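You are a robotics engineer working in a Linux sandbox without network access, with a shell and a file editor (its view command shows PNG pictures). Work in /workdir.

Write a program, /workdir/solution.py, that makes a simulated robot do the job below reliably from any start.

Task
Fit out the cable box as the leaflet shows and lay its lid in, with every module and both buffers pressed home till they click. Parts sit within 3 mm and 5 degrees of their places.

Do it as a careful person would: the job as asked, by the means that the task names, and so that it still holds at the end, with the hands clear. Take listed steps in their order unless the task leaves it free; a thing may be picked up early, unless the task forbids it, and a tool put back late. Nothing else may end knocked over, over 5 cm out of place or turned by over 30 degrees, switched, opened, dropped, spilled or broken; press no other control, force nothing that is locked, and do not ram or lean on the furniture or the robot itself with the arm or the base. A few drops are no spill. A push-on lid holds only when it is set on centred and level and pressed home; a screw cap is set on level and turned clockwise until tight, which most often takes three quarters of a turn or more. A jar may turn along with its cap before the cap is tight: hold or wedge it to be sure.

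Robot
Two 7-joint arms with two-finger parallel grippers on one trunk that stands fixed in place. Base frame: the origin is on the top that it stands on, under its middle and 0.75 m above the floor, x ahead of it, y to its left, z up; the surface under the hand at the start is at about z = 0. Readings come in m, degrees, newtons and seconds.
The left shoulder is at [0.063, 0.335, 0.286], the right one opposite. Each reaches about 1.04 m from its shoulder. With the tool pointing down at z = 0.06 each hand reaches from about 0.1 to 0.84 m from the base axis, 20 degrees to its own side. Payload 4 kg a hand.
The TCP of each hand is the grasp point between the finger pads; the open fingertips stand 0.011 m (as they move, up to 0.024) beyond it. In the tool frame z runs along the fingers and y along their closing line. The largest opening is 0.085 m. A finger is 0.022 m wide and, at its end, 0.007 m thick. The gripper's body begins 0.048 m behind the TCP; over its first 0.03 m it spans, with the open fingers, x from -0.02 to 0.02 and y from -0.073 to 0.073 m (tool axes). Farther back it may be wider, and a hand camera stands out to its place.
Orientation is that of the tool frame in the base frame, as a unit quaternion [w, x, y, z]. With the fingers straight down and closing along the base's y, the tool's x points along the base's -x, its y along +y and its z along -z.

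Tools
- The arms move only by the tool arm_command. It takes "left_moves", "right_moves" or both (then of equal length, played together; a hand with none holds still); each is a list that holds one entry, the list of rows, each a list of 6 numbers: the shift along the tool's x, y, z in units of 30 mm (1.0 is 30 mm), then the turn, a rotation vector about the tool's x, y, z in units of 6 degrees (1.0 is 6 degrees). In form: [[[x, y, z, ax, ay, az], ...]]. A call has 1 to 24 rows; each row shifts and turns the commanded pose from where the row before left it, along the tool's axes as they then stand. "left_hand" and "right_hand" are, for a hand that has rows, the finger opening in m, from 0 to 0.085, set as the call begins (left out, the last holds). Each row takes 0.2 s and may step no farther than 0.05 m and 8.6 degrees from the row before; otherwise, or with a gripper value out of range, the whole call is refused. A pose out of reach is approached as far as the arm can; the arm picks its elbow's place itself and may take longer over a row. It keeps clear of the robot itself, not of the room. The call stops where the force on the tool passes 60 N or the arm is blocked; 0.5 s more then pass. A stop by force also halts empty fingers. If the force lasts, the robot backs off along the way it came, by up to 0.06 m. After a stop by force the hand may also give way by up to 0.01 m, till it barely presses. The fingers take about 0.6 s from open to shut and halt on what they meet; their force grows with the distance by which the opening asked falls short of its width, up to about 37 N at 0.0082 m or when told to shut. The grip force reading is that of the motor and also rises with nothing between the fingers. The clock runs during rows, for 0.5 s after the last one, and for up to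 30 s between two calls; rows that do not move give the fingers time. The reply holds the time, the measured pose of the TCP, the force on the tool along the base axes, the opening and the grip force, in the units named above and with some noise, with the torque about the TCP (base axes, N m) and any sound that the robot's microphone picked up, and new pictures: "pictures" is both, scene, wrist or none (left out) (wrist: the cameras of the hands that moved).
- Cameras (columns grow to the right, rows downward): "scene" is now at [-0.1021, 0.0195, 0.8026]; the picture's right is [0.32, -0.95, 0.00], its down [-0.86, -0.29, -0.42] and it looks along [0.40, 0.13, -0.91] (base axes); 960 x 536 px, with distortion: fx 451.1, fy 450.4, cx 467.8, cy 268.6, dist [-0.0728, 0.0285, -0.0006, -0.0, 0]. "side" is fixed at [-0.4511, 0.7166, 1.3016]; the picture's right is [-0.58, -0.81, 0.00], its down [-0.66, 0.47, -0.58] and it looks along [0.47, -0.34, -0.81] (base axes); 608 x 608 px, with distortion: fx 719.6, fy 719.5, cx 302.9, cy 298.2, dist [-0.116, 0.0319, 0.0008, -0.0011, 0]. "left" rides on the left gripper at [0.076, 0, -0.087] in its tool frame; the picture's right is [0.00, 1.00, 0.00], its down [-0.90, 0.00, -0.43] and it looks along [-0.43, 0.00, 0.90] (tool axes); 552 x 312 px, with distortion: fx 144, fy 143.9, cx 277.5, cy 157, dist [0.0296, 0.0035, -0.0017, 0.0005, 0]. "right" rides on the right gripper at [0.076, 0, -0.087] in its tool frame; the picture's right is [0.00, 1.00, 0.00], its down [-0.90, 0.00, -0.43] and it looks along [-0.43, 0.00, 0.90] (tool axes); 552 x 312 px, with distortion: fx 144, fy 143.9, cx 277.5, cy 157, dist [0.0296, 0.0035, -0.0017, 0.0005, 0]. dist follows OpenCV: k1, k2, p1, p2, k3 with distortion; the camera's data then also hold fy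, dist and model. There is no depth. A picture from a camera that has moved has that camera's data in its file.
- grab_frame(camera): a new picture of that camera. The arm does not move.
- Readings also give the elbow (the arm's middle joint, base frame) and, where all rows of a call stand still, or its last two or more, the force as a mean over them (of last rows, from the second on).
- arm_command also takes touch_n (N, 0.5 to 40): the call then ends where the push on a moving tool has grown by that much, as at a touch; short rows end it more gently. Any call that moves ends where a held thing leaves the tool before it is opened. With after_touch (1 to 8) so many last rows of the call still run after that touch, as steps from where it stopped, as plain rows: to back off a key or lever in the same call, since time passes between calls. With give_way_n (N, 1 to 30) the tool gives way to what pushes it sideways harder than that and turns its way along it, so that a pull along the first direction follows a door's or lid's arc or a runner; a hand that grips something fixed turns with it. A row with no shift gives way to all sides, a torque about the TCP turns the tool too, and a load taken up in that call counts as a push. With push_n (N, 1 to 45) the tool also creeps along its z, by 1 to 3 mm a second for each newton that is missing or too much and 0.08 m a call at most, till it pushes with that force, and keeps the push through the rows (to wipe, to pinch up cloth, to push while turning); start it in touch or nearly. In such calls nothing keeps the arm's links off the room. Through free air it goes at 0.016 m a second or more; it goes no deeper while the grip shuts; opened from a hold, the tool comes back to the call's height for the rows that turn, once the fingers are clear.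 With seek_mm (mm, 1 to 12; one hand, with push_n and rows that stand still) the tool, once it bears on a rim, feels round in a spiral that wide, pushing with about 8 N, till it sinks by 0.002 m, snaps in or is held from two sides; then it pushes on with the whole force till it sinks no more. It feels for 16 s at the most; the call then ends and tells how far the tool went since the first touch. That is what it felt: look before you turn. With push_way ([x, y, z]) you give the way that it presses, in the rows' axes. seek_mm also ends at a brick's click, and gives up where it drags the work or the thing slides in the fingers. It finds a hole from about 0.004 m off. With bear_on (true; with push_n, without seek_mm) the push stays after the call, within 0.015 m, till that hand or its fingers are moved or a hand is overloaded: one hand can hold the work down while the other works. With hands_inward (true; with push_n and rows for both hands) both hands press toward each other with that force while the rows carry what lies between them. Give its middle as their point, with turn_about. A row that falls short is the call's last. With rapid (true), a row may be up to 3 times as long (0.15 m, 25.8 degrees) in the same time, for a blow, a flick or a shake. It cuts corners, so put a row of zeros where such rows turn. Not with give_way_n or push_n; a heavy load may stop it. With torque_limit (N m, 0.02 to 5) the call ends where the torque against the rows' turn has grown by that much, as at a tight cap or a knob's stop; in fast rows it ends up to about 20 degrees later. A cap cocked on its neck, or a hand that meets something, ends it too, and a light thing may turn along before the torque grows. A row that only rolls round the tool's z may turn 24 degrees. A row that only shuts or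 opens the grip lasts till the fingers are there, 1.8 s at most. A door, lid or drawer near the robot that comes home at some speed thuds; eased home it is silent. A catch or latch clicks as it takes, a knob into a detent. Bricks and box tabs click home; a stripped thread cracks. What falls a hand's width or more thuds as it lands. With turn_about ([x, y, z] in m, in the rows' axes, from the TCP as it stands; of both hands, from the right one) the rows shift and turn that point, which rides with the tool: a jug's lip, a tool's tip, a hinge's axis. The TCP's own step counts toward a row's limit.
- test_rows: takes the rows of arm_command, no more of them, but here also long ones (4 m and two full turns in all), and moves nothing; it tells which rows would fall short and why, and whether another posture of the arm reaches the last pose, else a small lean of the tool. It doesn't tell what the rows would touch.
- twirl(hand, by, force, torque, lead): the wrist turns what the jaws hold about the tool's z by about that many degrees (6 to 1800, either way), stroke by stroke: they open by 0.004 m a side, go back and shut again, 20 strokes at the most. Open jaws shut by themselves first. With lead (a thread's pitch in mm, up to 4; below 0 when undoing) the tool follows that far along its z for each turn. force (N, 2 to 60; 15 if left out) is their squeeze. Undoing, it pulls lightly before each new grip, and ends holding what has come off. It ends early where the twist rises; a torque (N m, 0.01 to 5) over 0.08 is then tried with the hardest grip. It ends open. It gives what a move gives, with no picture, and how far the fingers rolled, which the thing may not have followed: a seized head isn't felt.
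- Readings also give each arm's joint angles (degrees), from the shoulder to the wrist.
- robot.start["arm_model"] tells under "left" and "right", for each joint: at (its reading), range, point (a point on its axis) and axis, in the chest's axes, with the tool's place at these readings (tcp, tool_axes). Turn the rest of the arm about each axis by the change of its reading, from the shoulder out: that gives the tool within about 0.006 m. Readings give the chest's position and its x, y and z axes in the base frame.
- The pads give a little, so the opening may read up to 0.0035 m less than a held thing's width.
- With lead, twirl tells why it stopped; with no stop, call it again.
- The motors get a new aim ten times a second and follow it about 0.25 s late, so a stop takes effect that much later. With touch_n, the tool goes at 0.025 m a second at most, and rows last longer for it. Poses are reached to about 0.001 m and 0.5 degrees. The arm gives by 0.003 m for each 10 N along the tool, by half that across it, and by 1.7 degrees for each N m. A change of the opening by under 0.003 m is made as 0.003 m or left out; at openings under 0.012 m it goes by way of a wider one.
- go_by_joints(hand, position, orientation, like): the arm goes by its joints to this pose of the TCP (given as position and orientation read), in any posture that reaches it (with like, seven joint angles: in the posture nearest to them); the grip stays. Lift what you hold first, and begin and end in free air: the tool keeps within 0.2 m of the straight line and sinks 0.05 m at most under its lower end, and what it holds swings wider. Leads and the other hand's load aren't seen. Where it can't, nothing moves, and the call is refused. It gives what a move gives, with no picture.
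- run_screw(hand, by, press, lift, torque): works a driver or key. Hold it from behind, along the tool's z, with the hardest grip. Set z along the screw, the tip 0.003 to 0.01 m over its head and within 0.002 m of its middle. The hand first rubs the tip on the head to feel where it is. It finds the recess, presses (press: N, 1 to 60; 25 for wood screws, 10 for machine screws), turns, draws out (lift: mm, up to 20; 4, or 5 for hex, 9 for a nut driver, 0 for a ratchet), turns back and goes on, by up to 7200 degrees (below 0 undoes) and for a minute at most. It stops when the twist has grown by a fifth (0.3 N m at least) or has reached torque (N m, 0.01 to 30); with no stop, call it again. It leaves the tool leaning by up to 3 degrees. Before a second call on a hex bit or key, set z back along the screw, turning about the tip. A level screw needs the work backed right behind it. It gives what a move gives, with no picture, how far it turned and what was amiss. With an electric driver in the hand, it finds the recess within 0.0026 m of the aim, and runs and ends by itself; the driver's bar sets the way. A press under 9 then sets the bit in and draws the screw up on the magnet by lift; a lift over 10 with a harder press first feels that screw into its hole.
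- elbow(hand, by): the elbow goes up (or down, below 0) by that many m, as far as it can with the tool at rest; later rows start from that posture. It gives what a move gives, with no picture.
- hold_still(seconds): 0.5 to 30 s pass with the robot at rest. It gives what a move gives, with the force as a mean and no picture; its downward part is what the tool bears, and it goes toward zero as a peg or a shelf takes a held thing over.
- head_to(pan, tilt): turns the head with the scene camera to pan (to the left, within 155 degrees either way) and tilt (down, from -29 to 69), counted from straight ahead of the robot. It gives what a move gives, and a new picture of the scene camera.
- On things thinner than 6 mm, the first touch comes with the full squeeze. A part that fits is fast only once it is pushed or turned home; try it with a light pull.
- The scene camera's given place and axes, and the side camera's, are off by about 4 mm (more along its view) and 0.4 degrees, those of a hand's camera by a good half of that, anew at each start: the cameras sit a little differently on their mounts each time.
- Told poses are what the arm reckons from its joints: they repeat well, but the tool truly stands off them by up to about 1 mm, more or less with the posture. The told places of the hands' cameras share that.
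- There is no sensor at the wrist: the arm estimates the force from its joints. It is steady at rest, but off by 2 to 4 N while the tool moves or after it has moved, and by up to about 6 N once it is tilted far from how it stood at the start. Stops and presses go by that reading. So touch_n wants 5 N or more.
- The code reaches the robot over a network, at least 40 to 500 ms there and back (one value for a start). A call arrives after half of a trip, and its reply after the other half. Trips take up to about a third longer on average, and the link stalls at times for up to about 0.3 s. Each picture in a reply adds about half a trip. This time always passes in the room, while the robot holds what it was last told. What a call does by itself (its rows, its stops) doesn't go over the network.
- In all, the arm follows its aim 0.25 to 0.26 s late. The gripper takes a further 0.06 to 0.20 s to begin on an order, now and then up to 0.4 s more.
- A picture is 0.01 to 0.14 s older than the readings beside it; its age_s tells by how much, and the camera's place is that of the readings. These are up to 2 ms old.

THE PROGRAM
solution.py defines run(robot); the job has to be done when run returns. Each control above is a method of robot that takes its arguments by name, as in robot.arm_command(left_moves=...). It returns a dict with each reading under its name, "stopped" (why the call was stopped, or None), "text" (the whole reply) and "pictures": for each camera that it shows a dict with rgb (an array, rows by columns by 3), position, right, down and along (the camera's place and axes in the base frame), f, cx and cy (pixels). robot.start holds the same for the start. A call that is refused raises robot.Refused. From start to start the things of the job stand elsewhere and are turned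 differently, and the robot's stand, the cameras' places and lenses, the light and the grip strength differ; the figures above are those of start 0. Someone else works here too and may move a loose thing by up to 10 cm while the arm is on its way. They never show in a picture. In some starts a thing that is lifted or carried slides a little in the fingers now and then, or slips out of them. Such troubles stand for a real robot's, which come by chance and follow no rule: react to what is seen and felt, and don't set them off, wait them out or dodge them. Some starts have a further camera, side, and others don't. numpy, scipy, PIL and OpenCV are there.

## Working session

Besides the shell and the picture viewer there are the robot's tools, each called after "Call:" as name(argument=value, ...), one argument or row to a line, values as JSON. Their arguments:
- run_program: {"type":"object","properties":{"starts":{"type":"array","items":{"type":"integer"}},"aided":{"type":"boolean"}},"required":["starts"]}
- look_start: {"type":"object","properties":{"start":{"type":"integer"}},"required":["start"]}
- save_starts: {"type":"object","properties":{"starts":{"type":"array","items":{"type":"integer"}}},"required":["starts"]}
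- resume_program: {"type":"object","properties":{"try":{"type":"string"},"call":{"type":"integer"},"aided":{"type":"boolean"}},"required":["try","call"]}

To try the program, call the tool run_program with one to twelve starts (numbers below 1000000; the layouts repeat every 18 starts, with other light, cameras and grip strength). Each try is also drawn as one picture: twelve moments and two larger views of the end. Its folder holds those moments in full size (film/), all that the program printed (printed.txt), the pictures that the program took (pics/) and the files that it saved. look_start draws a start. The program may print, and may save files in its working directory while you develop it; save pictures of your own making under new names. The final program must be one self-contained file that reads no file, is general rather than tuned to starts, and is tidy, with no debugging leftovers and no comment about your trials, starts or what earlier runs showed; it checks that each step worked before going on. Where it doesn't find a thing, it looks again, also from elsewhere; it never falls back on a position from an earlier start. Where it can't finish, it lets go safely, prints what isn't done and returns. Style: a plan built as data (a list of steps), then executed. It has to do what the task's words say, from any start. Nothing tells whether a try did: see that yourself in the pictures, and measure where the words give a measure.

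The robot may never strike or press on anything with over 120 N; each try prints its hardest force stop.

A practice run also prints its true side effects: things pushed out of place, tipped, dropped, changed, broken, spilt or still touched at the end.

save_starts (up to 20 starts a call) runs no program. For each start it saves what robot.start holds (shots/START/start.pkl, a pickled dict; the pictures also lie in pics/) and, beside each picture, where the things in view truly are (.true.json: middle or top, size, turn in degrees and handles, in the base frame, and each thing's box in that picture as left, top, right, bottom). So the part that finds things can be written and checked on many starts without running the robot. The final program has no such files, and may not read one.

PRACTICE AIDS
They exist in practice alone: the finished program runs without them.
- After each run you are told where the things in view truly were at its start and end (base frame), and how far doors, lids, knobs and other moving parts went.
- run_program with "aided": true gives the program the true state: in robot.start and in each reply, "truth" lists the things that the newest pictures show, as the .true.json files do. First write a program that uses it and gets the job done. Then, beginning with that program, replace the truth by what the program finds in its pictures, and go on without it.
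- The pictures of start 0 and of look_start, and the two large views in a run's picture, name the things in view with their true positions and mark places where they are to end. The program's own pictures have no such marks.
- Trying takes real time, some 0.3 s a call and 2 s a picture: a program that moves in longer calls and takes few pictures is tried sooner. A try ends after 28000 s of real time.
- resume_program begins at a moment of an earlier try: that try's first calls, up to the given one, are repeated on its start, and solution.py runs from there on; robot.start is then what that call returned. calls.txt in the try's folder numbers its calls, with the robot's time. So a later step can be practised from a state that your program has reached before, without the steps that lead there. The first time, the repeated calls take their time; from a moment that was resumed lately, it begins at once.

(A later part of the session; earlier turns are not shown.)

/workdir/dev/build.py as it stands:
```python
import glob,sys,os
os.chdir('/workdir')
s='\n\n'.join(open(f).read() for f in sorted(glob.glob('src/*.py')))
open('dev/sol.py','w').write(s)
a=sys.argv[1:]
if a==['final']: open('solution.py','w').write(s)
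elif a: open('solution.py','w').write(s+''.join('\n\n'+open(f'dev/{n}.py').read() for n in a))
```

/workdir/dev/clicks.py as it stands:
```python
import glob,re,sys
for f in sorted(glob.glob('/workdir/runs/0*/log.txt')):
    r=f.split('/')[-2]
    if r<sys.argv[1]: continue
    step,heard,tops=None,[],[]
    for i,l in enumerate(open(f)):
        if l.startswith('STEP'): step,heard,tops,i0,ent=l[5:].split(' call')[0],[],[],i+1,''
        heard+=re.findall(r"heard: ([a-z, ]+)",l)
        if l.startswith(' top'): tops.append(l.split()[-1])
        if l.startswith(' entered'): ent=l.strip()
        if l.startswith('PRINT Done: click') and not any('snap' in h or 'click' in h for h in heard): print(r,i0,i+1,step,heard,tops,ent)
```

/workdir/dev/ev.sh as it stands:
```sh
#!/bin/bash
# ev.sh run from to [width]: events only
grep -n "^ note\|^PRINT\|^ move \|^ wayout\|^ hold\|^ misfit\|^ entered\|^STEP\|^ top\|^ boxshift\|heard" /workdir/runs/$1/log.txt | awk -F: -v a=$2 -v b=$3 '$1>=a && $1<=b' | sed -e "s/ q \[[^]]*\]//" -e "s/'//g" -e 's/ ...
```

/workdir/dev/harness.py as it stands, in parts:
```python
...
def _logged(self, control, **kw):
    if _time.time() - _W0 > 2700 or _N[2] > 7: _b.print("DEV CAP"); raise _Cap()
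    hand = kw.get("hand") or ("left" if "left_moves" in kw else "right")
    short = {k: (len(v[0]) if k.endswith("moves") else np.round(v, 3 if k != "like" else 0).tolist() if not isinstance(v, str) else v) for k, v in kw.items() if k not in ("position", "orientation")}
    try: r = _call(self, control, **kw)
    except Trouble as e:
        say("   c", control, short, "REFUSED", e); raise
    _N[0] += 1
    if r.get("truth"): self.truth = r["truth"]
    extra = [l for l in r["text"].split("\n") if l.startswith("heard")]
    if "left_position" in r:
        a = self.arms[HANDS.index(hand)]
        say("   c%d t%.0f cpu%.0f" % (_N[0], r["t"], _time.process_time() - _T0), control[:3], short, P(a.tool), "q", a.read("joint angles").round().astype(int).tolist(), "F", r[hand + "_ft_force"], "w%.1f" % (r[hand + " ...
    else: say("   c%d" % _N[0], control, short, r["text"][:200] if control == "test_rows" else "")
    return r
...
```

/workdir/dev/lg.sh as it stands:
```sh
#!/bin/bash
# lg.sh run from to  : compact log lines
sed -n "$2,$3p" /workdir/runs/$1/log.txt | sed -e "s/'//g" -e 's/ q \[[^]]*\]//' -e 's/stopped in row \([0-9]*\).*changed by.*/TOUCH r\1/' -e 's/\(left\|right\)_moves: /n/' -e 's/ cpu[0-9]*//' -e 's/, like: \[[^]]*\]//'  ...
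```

```bash
cd /workdir && dev/lg.sh 048_start126 13 22 130; dev/ev.sh 048_start126 22 200 130
```

```text
c439 t1090 arm {n1, touch_n: 6} (80.2 533.7 160.7 -179.8 0.3) F [-1.1, -1.6, -2.3] w6.8  TOUCH r1
c440 t1090 arm {n1, left_hand: 0.038} (80.2 534.1 161.5 -179.8 0.2) F [-0.3, -0.5, 2.3] w38.0
c441 t1096 arm {n24, touch_n: 12} (79.5 627.7 160.1 -179.8 0.4) F [-1.6, -2.0, 1.0] w37.6
c442 t1098 arm {n9, touch_n: 12} (79.2 662.9 160.5 -179.8 0.3) F [-0.3, -2.9, 0.3] w37.6
c443 t1102 arm {n12} (79.3 532.8 217.4 -180.3 0.2) F [0.0, -1.5, -1.3] w37.6
c444 t1104 go_ {hand: left} (73.9 598.5 148.1 -149.9 0.1) F [-0.2, -2.5, 1.1] w37.6
c445 t1105 arm {n1, pictures: wrist} (73.7 599.0 149.0 -149.9 0.0) F [-0.6, -1.9, -0.3] w37.6 v0
c446 t1110 go_ {hand: left} (44.8 622.7 142.7 -30.3 20.1) F [-1.7, -2.0, 0.2] w37.6
c447 t1111 arm {n1, pictures: wrist} (44.8 622.6 142.7 -30.3 20.1) F [-1.6, -1.8, 0.3] w37.6

24: note frame (75.2 601.7 -0.3 -0.0 0.0) sup 0.43 n938 score 0.36 REJECTED
50: note frame (74.9 620.0 -0.3 0.2 0.0) sup 0.84 n2614 score 0.63 ok
57: note frame (74.9 619.7 -0.3 0.2 0.0) sup 0.87 n892 score 0.62 ok
58: move frame left SEAT take 0.4 (74.7 680.9 25.0 -179.8 0.0) op38 give 0.7 (256.7 122.0 68.0 89.7 0.0) op38 0.2s
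64: note frame (74.7 619.2 -0.3 0.4 0.0) sup 0.85 n316 ok
75: note frame (74.7 634.9 32.8 0.3 17.9) sup 0.49 n322 ok
76: hold [ -0.  -11.5  34.9] [18.3  0.  -0. ]
79:PRINT  the frame slipped out of the fingers.
105: note frame (166.5 613.8 -0.3 -7.0 0.0) sup 0.88 n2400 score 0.65 ok
112: note frame (166.6 613.4 -0.3 -7.0 0.0) sup 0.87 n1247 score 0.68 ok
113: move frame left SEAT take 0.4 (174.0 674.2 25.0 -7.0 0.0) op38 give 0.9 (256.7 122.0 68.0 -90.3 0.0) op38 0.2s
119: note frame (167.0 613.8 -0.3 -7.0 0.0) sup 0.84 n319 ok
130: note frame (167.4 623.1 45.4 -6.7 18.0) sup 0.89 n364 ok
131: hold [ 0.1  5.9 22.2] [-18.1  -0.5  -0.3]
142: note frame (196.4 121.7 124.4 -90.5 0.3) sup 0.71 n961 ok
143: hold [ 0.   5.9 21.5] [-18.6  -0.3  -0.2]
144: note box (191.2 120.8 -0.3 -90.7 0.0) sup 0.82 n530 ok
152: note frame (191.2 120.9 63.9 -90.4 0.4) sup 0.58 n926 ok
153: hold [-0.1  6.3 20.7] [-18.9  -0.3  -0.3]
154: note box (190.9 121.0 -0.3 -90.7 0.0) sup 0.76 n370 ok
162: entered True [0.7 2.1 1.9]
166: misfit frame aside 2.3 high 1.9 askew 0.6
173: note frame (190.9 121.1 42.7 -90.7 0.0) sup 0.89 n781 score 0.73 ok
174: note box (191.0 120.7 -0.3 -90.8 0.0) sup 0.94 n240 ok
175: misfit frame aside 0.5 high 0.0 askew 0.1
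176:PRINT Done: set the frame on the box.
```

```bash
cd /workdir
cp -r src dev/src048; sed -i 's/> 2700 or _N\[2\] > 7/> 4500 or _N[2] > 12/' dev/harness.py; python dev/build.py harness; df -h /workdir | tail -1
```

```text
/dev/vda        252G   16G   66G  20% /
```

Call:
run_program(
  starts=[118,119,122,123,124,125,135,137,138,140,141,143],
)

```text
start 118: the program ran to its end; ended at 1336 s after 603 calls; force stops 0; side effects: none; picture: runs/049_start118/film.png
truly, at the start (base frame, m): 
truly, at the end (base frame, m): cable box middle [0.264, -0.203, 0.019], turned -39.0 degrees; cord grommet middle [0.142, -0.103, 0.033], turned -39.0 degrees; cord grommet middle [0.387, -0.303, 0.033], turned 141.0 degrees; flap frame middle [0.265, -0.203, 0.044], turned -39.0 degrees; flap lid middle [0.272, -0.196, 0.06], turned -39.0 degrees; switch module middle [0.187, -0.124, 0.015], turned -39.0 degrees; lid buffer middle [0.142, -0.148, 0.042], turned 101.0 degrees; lid buffer middle [0.343, -0.313, 0.042], turned -90.0 degrees
the fingers did not close on the buffer as they should.
Done: lay the lid into the frame.

start 119: the program ran to its end; ended at 1287 s after 606 calls; force stops 0; side effects: none; picture: runs/049_start119/film.png
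truly, at the start (base frame, m): cable box middle [0.257, -0.128, 0.02], turned -56.0 degrees; cord grommet middle [0.155, 0.372, 0.006], turned 43.0 degrees; cord grommet middle [0.094, 0.062, 0.006], turned 58.0 degrees; flap frame middle [0.291, 0.103, 0.002], turned -50.0 degrees; flap lid middle [0.522, -0.169, 0.0], turned -52.0 degrees; switch module middle [0.607, -0.387, 0.008], turned 132.0 degrees; socket module middle [0.376, -0.317, 0.008], turned -31.0 degrees; socket module middle [0.337, -0.562, 0.008], turned -8.0 degrees; charger module middle [0.203, -0.337, 0.008], turned -64.0 degrees; data module middle [0.36, -0.44, 0.008], turned 10.0 degrees; lid buffer middle [0.057, -0.185, -0.002], turned -126.0 degrees; lid buffer middle [0.041, 0.081, -0.002], turned -118.0 degrees; cable box leaflet middle [0.522, 0.126, 0.124], turned -49.0 degrees
truly, at the end (base frame, m): cable box middle [0.257, -0.128, 0.02], turned -56.0 degrees; cord grommet middle [0.346, -0.26, 0.034], turned 124.0 degrees; flap frame middle [0.257, -0.128, 0.045], turned -56.0 degrees; flap lid middle [0.266, -0.123, 0.061], turned -56.0 degrees; data module middle [0.329, -0.212, 0.016], turned -56.0 degrees; lid buffer middle [0.156, -0.039, 0.043], turned 12.0 degrees; lid buffer middle [0.3, -0.255, 0.043], turned 74.0 degrees
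the right arm would fall short.
Done: lay the lid into the frame.

start 122: the program ran to its end; ended at 1332 s after 593 calls; force stops 1, the hardest at 60 N; side effects: none; picture: runs/049_start122/film.png
truly, at the start (base frame, m): cable box middle [0.179, 0.135, 0.028], turned 84.0 degrees; cord grommet middle [0.286, 0.419, 0.014], turned -28.0 degrees; cord grommet middle [0.223, 0.398, 0.014], turned -83.0 degrees; flap frame middle [0.465, 0.356, 0.01], turned -96.0 degrees; flap lid middle [0.414, -0.092, 0.008], turned 92.0 degrees; switch module middle [0.255, -0.16, 0.015], turned 126.0 degrees; socket module middle [0.177, -0.103, 0.015], turned -112.0 degrees; socket module middle [0.206, -0.263, 0.015], turned 175.0 degrees; charger module middle [0.209, -0.355, 0.015], turned 155.0 degrees; data module middle [0.056, -0.146, 0.015], turned 20.0 degrees; lid buffer middle [0.302, 0.502, 0.005], turned -149.0 degrees; lid buffer middle [0.153, 0.366, 0.005], turned 85.0 degrees; cable box leaflet middle [0.624, 0.074, 0.131], turned -97.0 degrees; buffer holder middle [0.338, 0.37, 0.005], turned -97.0 degrees
truly, at the end (base frame, m): cable box middle [0.179, 0.135, 0.028], turned 84.0 degrees; cord grommet middle [0.195, 0.293, 0.042], turned 84.0 degrees; flap frame middle [0.179, 0.135, 0.053], turned 84.0 degrees; flap lid middle [0.169, 0.137, 0.069], turned 84.0 degrees; data module middle [0.178, 0.245, 0.024], turned -96.0 degrees; lid buffer middle [0.227, 0.261, 0.051], turned 127.0 degrees
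Done: lay the lid into the frame.

start 123: the program ran to its end; ended at 1306 s after 565 calls; force stops 0; side effects: none; picture: runs/049_start123/film.png
truly, at the start (base frame, m): cable box middle [0.293, -0.203, 0.025], turned -43.0 degrees; cord grommet middle [-0.096, -0.014, 0.011], turned 26.0 degrees; cord grommet middle [0.065, -0.122, 0.011], turned 123.0 degrees; flap frame middle [0.256, 0.064, 0.007], turned -44.0 degrees; flap lid middle [0.569, -0.216, 0.005], turned -39.0 degrees; switch module middle [0.436, -0.487, 0.013], turned 136.0 degrees; socket module middle [0.491, -0.555, 0.013], turned -151.0 degrees; socket module middle [0.246, -0.399, 0.013], turned 155.0 degrees; charger module middle [0.47, -0.409, 0.013], turned 173.0 degrees; data module middle [0.567, -0.473, 0.013], turned 91.0 degrees; lid buffer middle [0.234, -0.295, 0.003], turned 40.0 degrees; lid buffer middle [0.022, -0.233, 0.003], turned -27.0 degrees; cable box leaflet middle [0.537, 0.059, 0.129], turned -44.0 degrees
truly, at the end (base frame, m): cable box middle [0.292, -0.203, 0.025], turned -43.0 degrees; cord grommet middle [0.407, -0.312, 0.039], turned -42.0 degrees; cord grommet middle [0.176, -0.095, 0.039], turned 137.0 degrees; flap frame middle [0.291, -0.204, 0.05], turned -43.0 degrees; flap lid middle [0.299, -0.197, 0.066], turned -43.0 degrees; lid buffer middle [0.173, -0.141, 0.048], turned 91.0 degrees; lid buffer middle [0.362, -0.318, 0.048], turned 86.0 degrees
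Done: lay the lid into the frame.

start 124: the program ran to its end; ended at 1136 s after 538 calls; force stops 0; side effects: none; picture: runs/049_start124/film.png
truly, at the start (base frame, m): 
truly, at the end (base frame, m): cable box middle [0.291, 0.031, 0.028], turned -99.0 degrees; cord grommet middle [0.315, 0.187, 0.042], turned 82.0 degrees; flap frame middle [0.291, 0.03, 0.053], turned -99.0 degrees; flap lid middle [0.301, 0.028, 0.069], turned -99.0 degrees; switch module middle [0.319, 0.138, 0.024], turned -99.0 degrees
the lid slipped out of the fingers.
Done: lay the lid into the frame.

start 125: the program ran to its end; ended at 1432 s after 618 calls; force stops 0; side effects: none; picture: runs/049_start125/film.png
truly, at the start (base frame, m): cable box middle [0.243, -0.163, 0.024], turned -38.0 degrees; cord grommet middle [0.19, -0.261, 0.01], turned 39.0 degrees; cord grommet middle [-0.12, -0.139, 0.01], turned -17.0 degrees; flap frame middle [0.202, 0.115, 0.006], turned -43.0 degrees; flap lid middle [0.532, -0.153, 0.004], turned -44.0 degrees; switch module middle [0.434, -0.534, 0.012], turned -27.0 degrees; socket module middle [0.517, -0.438, 0.012], turned 53.0 degrees; socket module middle [0.458, -0.237, 0.012], turned 144.0 degrees; charger module middle [0.427, -0.394, 0.012], turned -118.0 degrees; data module middle [0.618, -0.401, 0.012], turned -54.0 degrees; lid buffer middle [0.236, -0.309, 0.001], turned -178.0 degrees; lid buffer middle [0.097, -0.268, 0.001], turned -170.0 degrees; cable box leaflet middle [0.486, 0.122, 0.127], turned -40.0 degrees; buffer holder middle [0.081, 0.047, 0.001], turned -40.0 degrees
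truly, at the end (base frame, m): cable box middle [0.243, -0.162, 0.024], turned -37.0 degrees; cord grommet middle [0.117, -0.066, 0.038], turned 143.0 degrees; cord grommet middle [0.368, -0.259, 0.038], turned -38.0 degrees; flap frame middle [0.243, -0.163, 0.049], turned -38.0 degrees; flap lid middle [0.25, -0.156, 0.065], turned -38.0 degrees; switch module middle [0.163, -0.086, 0.02], turned 142.0 degrees; socket module middle [0.25, -0.153, 0.02], turned -38.0 degrees; socket module middle [0.206, -0.12, 0.02], turned 143.0 degrees; charger module middle [0.294, -0.186, 0.02], turned 143.0 degrees; data module middle [0.337, -0.22, 0.02], turned -37.0 degrees; lid buffer middle [0.325, -0.27, 0.047], turned 93.0 degrees; lid buffer middle [0.119, -0.111, 0.047], turned 13.0 degrees
Done: lay the lid into the frame.

start 135: the program ran to its end; ended at 1482 s after 618 calls; force stops 0; side effects: none; picture: runs/049_start135/film.png
truly, at the start (base frame, m): cable box middle [0.152, 0.066, 0.022], turned 97.0 degrees; cord grommet middle [-0.005, 0.098, 0.008], turned 108.0 degrees; cord grommet middle [0.13, 0.448, 0.008], turned -9.0 degrees; flap frame middle [0.439, 0.27, 0.004], turned -87.0 degrees; flap lid middle [0.447, -0.102, 0.002], turned -70.0 degrees; switch module middle [0.325, -0.338, 0.009], turned 139.0 degrees; socket module middle [0.479, -0.328, 0.009], turned 72.0 degrees; socket module middle [0.224, -0.199, 0.009], turned -176.0 degrees; charger module middle [0.143, -0.244, 0.009], turned 62.0 degrees; data module middle [0.288, -0.101, 0.009], turned 146.0 degrees; lid buffer middle [0.164, 0.31, -0.001], turned -163.0 degrees; lid buffer middle [0.284, 0.376, 0.001], turned 44.0 degrees; cable box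 leaflet middle [0.647, 0.086, 0.125], turned -86.0 degrees; buffer holder middle [0.253, 0.365, -0.001], turned -58.0 degrees
truly, at the end (base frame, m): cable box middle [0.156, 0.044, 0.022], turned 95.0 degrees; cord grommet middle [0.143, 0.202, 0.036], turned -85.0 degrees; flap frame middle [0.157, 0.044, 0.047], turned 95.0 degrees; flap lid middle [0.147, 0.044, 0.063], turned -85.0 degrees; lid buffer middle [0.203, -0.082, 0.045], turned 176.0 degrees; lid buffer middle [0.181, 0.177, 0.045], turned -152.0 degrees
no hand can press on the frame.
Done: lay the lid into the frame.

start 137: the program ran to its end; ended at 1906 s after 879 calls; force stops 0; side effects: none; picture: runs/049_start137/film.png
truly, at the start (base frame, m): cable box middle [0.257, -0.128, 0.02], turned -56.0 degrees; cord grommet middle [0.155, 0.372, 0.006], turned 43.0 degrees; cord grommet middle [0.094, 0.062, 0.006], turned 58.0 degrees; flap frame middle [0.291, 0.103, 0.002], turned -50.0 degrees; flap lid middle [0.522, -0.169, 0.0], turned -52.0 degrees; switch module middle [0.607, -0.387, 0.008], turned 132.0 degrees; socket module middle [0.376, -0.317, 0.008], turned -31.0 degrees; socket module middle [0.337, -0.562, 0.008], turned -8.0 degrees; charger module middle [0.203, -0.337, 0.008], turned -64.0 degrees; data module middle [0.36, -0.44, 0.008], turned 10.0 degrees; lid buffer middle [0.057, -0.185, -0.002], turned -126.0 degrees; lid buffer middle [0.041, 0.081, -0.002], turned -118.0 degrees; cable box leaflet middle [0.522, 0.126, 0.124], turned -49.0 degrees
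truly, at the end (base frame, m): cable box middle [0.214, -0.158, 0.02], turned -59.0 degrees; cord grommet middle [0.297, -0.293, 0.034], turned 121.0 degrees; flap frame middle [0.214, -0.158, 0.045], turned -59.0 degrees; flap lid middle [0.222, -0.152, 0.061], turned -58.0 degrees; lid buffer middle [0.252, -0.287, 0.043], turned -21.0 degrees
the box is not where it was.
the socket slipped out of the fingers.
the socket slipped out of the fingers.
the socket slipped out of the fingers.
the right arm would fall short.
Done: lay the lid into the frame.

start 138: the program ran to its end; ended at 1383 s after 652 calls; force stops 0; side effects: none; picture: runs/049_start138/film.png
truly, at the start (base frame, m): cable box middle [0.3, -0.291, 0.022], turned 38.0 degrees; cord grommet middle [-0.158, 0.151, 0.008], turned 80.0 degrees; cord grommet middle [0.252, -0.101, 0.008], turned 4.0 degrees; flap frame middle [0.222, 0.09, 0.004], turned -37.0 degrees; flap lid middle [0.581, -0.171, 0.002], turned -44.0 degrees; switch module middle [0.528, -0.606, 0.01], turned 118.0 degrees; socket module middle [0.492, -0.309, 0.01], turned -143.0 degrees; socket module middle [0.427, -0.412, 0.01], turned 102.0 degrees; charger module middle [0.404, -0.53, 0.01], turned -82.0 degrees; data module middle [0.606, -0.401, 0.01], turned -26.0 degrees; lid buffer middle [-0.035, -0.069, -0.001], turned -122.0 degrees; lid buffer middle [0.079, -0.247, -0.001], turned 91.0 degrees; cable box leaflet middle [0.516, 0.119, 0.126], turned -39.0 degrees; buffer holder middle [0.114, 0.032, -0.001], turned -39.0 degrees
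truly, at the end (base frame, m): cable box middle [0.298, -0.292, 0.022], turned 39.0 degrees; flap frame middle [0.298, -0.293, 0.047], turned 39.0 degrees; flap lid middle [0.292, -0.285, 0.063], turned -141.0 degrees; lid buffer middle [0.421, -0.237, 0.045], turned 144.0 degrees; lid buffer middle [0.22, -0.402, 0.045], turned -178.0 degrees
the lid slipped out of the fingers.
Done: lay the lid into the frame.

start 140: the program ran to its end; ended at 1356 s after 594 calls; force stops 0; side effects: none; picture: runs/049_start140/film.png
truly, at the start (base frame, m): cable box middle [0.179, 0.135, 0.028], turned 84.0 degrees; cord grommet middle [0.286, 0.419, 0.014], turned -28.0 degrees; cord grommet middle [0.223, 0.398, 0.014], turned -83.0 degrees; flap frame middle [0.465, 0.356, 0.01], turned -96.0 degrees; flap lid middle [0.414, -0.092, 0.008], turned 92.0 degrees; switch module middle [0.255, -0.16, 0.015], turned 126.0 degrees; socket module middle [0.177, -0.103, 0.015], turned -112.0 degrees; socket module middle [0.206, -0.263, 0.015], turned 175.0 degrees; charger module middle [0.209, -0.355, 0.015], turned 155.0 degrees; data module middle [0.056, -0.146, 0.015], turned 20.0 degrees; lid buffer middle [0.301, 0.501, 0.005], turned -149.0 degrees; lid buffer middle [0.153, 0.368, 0.005], turned 85.0 degrees; buffer holder middle [0.338, 0.37, 0.005], turned -97.0 degrees; cable box leaflet middle [0.624, 0.074, 0.131], turned -97.0 degrees
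truly, at the end (base frame, m): cable box middle [0.179, 0.139, 0.028], turned 84.0 degrees; cord grommet middle [0.196, 0.297, 0.042], turned 84.0 degrees; cord grommet middle [0.163, -0.019, 0.042], turned -96.0 degrees; flap frame middle [0.179, 0.14, 0.053], turned 84.0 degrees; flap lid middle [0.169, 0.141, 0.069], turned 84.0 degrees; switch module middle [0.156, 0.031, 0.023], turned 84.0 degrees; socket module middle [0.162, 0.086, 0.024], turned -96.0 degrees; data module middle [0.179, 0.25, 0.024], turned 84.0 degrees; lid buffer middle [0.227, 0.265, 0.051], turned -126.0 degrees; lid buffer middle [0.2, 0.007, 0.051], turned 154.0 degrees
Done: lay the lid into the frame.

start 141: the program ran to its end; ended at 1232 s after 566 calls; force stops 0; side effects: none; picture: runs/049_start141/film.png
truly, at the start (base frame, m): cable box middle [0.293, -0.203, 0.025], turned -43.0 degrees; cord grommet middle [-0.096, -0.014, 0.011], turned 27.0 degrees; cord grommet middle [0.065, -0.122, 0.011], turned 123.0 degrees; flap frame middle [0.256, 0.064, 0.007], turned -44.0 degrees; flap lid middle [0.569, -0.216, 0.005], turned -39.0 degrees; switch module middle [0.436, -0.487, 0.013], turned 136.0 degrees; socket module middle [0.491, -0.555, 0.013], turned -151.0 degrees; socket module middle [0.246, -0.399, 0.013], turned 155.0 degrees; charger module middle [0.47, -0.409, 0.013], turned 173.0 degrees; data module middle [0.568, -0.472, 0.013], turned 91.0 degrees; lid buffer middle [0.235, -0.295, 0.003], turned 40.0 degrees; lid buffer middle [0.022, -0.233, 0.003], turned -27.0 degrees; cable box leaflet middle [0.537, 0.059, 0.129], turned -44.0 degrees; buffer holder middle [0.128, 0.011, 0.002], turned -44.0 degrees
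truly, at the end (base frame, m): cable box middle [0.293, -0.207, 0.025], turned -44.0 degrees; cord grommet middle [0.408, -0.316, 0.039], turned -43.0 degrees; cord grommet middle [0.179, -0.098, 0.039], turned 136.0 degrees; flap frame middle [0.294, -0.208, 0.05], turned -44.0 degrees; flap lid middle [0.3, -0.2, 0.066], turned -44.0 degrees; lid buffer middle [0.175, -0.143, 0.048], turned 10.0 degrees; lid buffer middle [0.363, -0.323, 0.048], turned 89.0 degrees
Done: lay the lid into the frame.

start 143: the program ran to its end; ended at 1321 s after 613 calls; force stops 0; side effects: none; picture: runs/049_start143/film.png
truly, at the start (base frame, m): cable box middle [0.243, -0.163, 0.024], turned -38.0 degrees; cord grommet middle [0.19, -0.261, 0.01], turned 39.0 degrees; cord grommet middle [-0.121, -0.139, 0.01], turned -17.0 degrees; flap frame middle [0.202, 0.115, 0.006], turned -43.0 degrees; flap lid middle [0.532, -0.154, 0.004], turned -44.0 degrees; switch module middle [0.434, -0.534, 0.012], turned -27.0 degrees; socket module middle [0.516, -0.438, 0.012], turned 53.0 degrees; socket module middle [0.458, -0.237, 0.012], turned 144.0 degrees; charger module middle [0.427, -0.395, 0.012], turned -118.0 degrees; data module middle [0.618, -0.402, 0.012], turned -54.0 degrees; lid buffer middle [0.235, -0.309, 0.001], turned -178.0 degrees; lid buffer middle [0.095, -0.268, 0.001], turned -170.0 degrees; cable box leaflet middle [0.486, 0.121, 0.127], turned -40.0 degrees
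truly, at the end (base frame, m): cable box middle [0.242, -0.163, 0.024], turned -37.0 degrees; cord grommet middle [0.116, -0.067, 0.038], turned -37.0 degrees; cord grommet middle [0.368, -0.26, 0.038], turned -37.0 degrees; flap frame middle [0.243, -0.163, 0.049], turned -37.0 degrees; flap lid middle [0.249, -0.155, 0.065], turned -37.0 degrees; switch module middle [0.162, -0.087, 0.02], turned 143.0 degrees; socket module middle [0.25, -0.153, 0.02], turned -37.0 degrees; socket module middle [0.206, -0.12, 0.02], turned 142.0 degrees; charger module middle [0.293, -0.187, 0.02], turned 142.0 degrees; data module middle [0.337, -0.22, 0.02], turned -37.0 degrees; lid buffer middle [0.325, -0.27, 0.047], turned 75.0 degrees; lid buffer middle [0.118, -0.112, 0.047], turned -22.0 degrees
Done: lay the lid into the frame.
```

```bash
cd /workdir; python dev/clicks.py 049; grep -n -B4 -A3 "passed its limit" runs/049_start122/log.txt | sed 's/ q \[[^]]*\]//; s/cpu[0-9]* //' | cut -c1-200; echo; grep -n -B32 -A40 "no hand can press" runs/049_start135/log.txt | grep -v "view\|   c[0-9]" | cut -c1-150; echo; grep -n -B3 "would fall short\.$" runs/049_start119/log.txt | cut -c1-300
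```

```text
336-   c212 t549 arm {'right_moves': 2, 'push_n': 10, 'seek_mm': 4, 'push_way': [-0.0, -0.0, 1.0]} (173.5 190.0 57.6 | yaw -95.9 tilt 0.8) F [-9.8, -7.8, 11.5] w44.8   []
337-   c213 t551 arm {'right_moves': 11, 'touch_n': 6} (173.5 190.0 53.1 | yaw -95.9 tilt 0.9) F [-0.2, 1.0, 0.2] w44.8  stopped in row 5 (right hand): the force on the tool changed by as much as was 
338-   c214 t553 arm {'right_moves': 8, 'touch_n': 6} (173.4 190.0 53.2 | yaw -95.9 tilt 0.8) F [0.1, 1.1, -0.2] w44.8  stopped in row 4 (right hand): the force on the tool changed by as much as was a
339-   c215 t556 arm {'right_moves': 23, 'touch_n': 25} (173.4 189.9 52.7 | yaw -95.9 tilt 0.8) F [0.3, 0.6, 0.0] w44.8  stopped in row 13 (right hand): the force on the tool changed by as much as was
340:   c216 t560 arm {'right_moves': 23, 'touch_n': 40} (173.2 191.3 44.4 | yaw -95.9 tilt 0.2) F [-0.2, -0.4, 1.5] w44.8 ['heard: snap'] stopped in row 15 (right hand): the force on the tool passed i
341- entered True [ 1.4 -0.2 -3.3]
342-   c217 t561 arm {'right_moves': 1, 'right_hand': 0.057} (173.4 191.4 44.5 | yaw -95.9 tilt 0.6) F [0.4, -0.8, -0.6] w57.3   
343-   c218 t562 arm {'right_moves': 5} (174.1 191.6 69.7 | yaw -95.9 tilt 0.6) F [0.7, 0.2, -2.3] w57.3   

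901- note frame (155.8 45.7 36.1 | yaw -264.5 tilt 0.0) sup 0.77 shown 70 score 0.00 ok
909- note lid (145.9 43.9 64.1 | yaw -84.5 tilt 0.2) sup 0.92 shown 165 score 0.00 ok
910- hold [ 0.9 -0.6 -0.2] [-0.5  0.6 -0.1]
911- note frame (156.4 45.8 36.1 | yaw -265.3 tilt 0.0) sup 0.83 shown 208 score 0.00 ok
919- entered True [-1.7 -1.4 -0.2]
923- misfit lid aside 2.2 high -0.2 askew 1.0
930- note lid (147.8 43.8 54.1 | yaw -265.2 tilt 0.0) sup 0.91 shown 335 score 0.71 ok
931- note frame (156.7 44.0 36.1 | yaw -265.1 tilt 0.0) sup 0.80 shown 694 score 0.00 ok
932- misfit lid aside 1.2 high -0.0 askew 0.1
933:PRINT While trying to lay the lid into the frame: no hand can press on the frame.
940- note lid (147.6 44.0 54.1 | yaw -265.2 tilt 0.0) sup 0.95 shown 360 score 0.76 ok
941- note frame (156.7 44.0 36.1 | yaw -265.2 tilt 0.0) sup 0.91 shown 769 score 0.00 ok
942- misfit lid aside 1.1 high -0.0 askew 0.0
943-PRINT Done: lay the lid into the frame.

507-   c go_by_joints {'hand': 'right', 'like': [76.0, 59.0, 0.0, 50.0, -14.0, 63.0, -118.0]} REFUSED the robot refused go_by_joints: it found no way there; nothing moved
508-   c318 t729 cpu115 arm {'right_moves': 2} (160.3 367.7 95.0 | yaw -226.1 tilt 14.9) q [77, 59, 1, 51, -14, 62, -117] F [-0.7, 0.1, 0.5] w32.0   
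509-   c319 test_rows {'right_moves': 4} right hand would fall short: row 1, 2, 3 (row 1: the arm would meet the robot's body; short by 0.017 m and 0.0 degrees; no clear posture reaches the last pose from here; it does with the tool turned b
510:PRINT While trying to slide a grommet into the right notch: the right arm would fall short.
```

View /workdir/runs/049_start135/film.png

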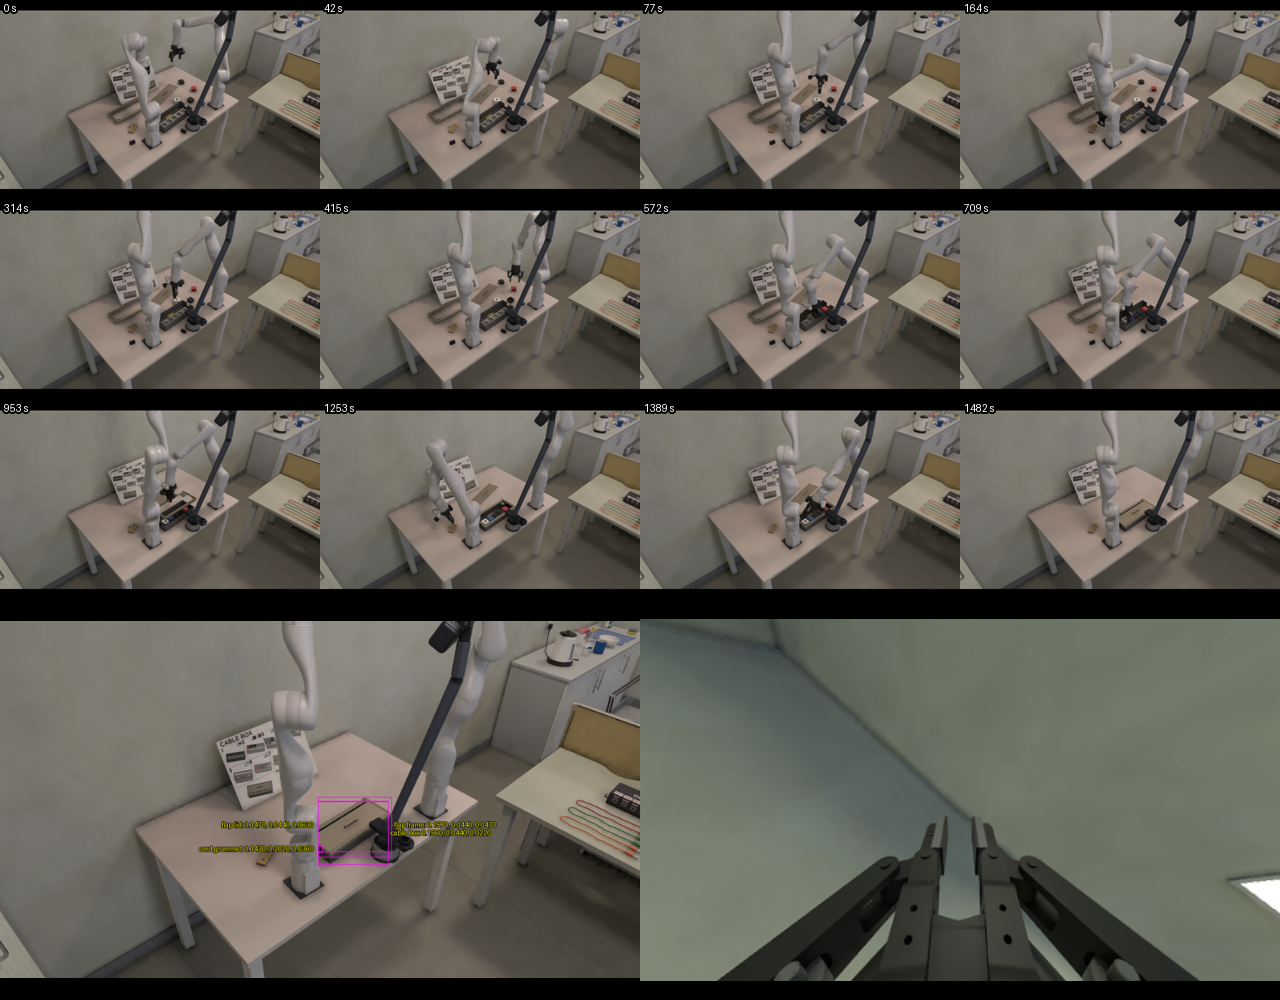

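```bash
cd /workdir && python dev/build.py final && python -m py_compile solution.py && wc -l solution.py && grep -n "open(\|pickle\|import \|truth\|print(" solution.py | cut -c1-110; grep -n "#" solution.py | cut -c1-150; (python -m pyflakes solution.py 2>&1 | head -5)
```

```text
2487 solution.py
6:import itertools
7:from collections import defaultdict
8:from contextlib import contextmanager, suppress
9:from dataclasses import dataclass, field, replace
10:from functools import cache, cached_property
12:import cv2
13:import numpy as np
14:from scipy import fft, ndimage
15:from scipy.sparse.csgraph import dijkstra
16:from scipy.spatial import KDTree
17:from scipy.spatial.transform import Rotation
2439:        print(f"While trying to {words}: {trouble}.")
2482:            print(f"Done: {steps.pop(0).words}.")
2484:        print(f"Stopped: {reason}.")
2486:            print(f"Not done: {step.words}.")
27:# ---------------------------------------------------------------- poses
106:# ---------------------------------------------------------------- solids
215:# ---------------------------------------------------------------- shapes of the parts
458:# ---------------------------------------------------------------- pictures
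582:# ---------------------------------------------------------------- fitting shapes to the edges in pictures
585:# How many pixels off an edge is looked for, round by round.
717:# ---------------------------------------------------------------- arm kinematics
781:# ---------------------------------------------------------------- keeping clear of things
893:# ---------------------------------------------------------------- the leaflet, which stands before the wall
900:# The drawings on the board: middle, half sizes and slant.
945:# ---------------------------------------------------------------- what is known of the table
1052:# ---------------------------------------------------------------- the robot
1057:# How far beside the elbow the line of the hardest push may pass before the elbow gives up.
1294:# ---------------------------------------------------------------- where to look from
1380:# ---------------------------------------------------------------- finding things in views
1384:# In different lights: how bright a buffer's side is against the table, and how much brighter its top.
1677:# ---------------------------------------------------------------- keeping track of things
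1867:# ---------------------------------------------------------------- choosing grasps
2087:# ---------------------------------------------------------------- handling the parts
2449:# ---------------------------------------------------------------- the plan, as the leaflet has it
2483:    except Exception as reason:  # Whatever has gone wrong, the hands are still to let go safely.
python3.13: No module named pyflakes
```

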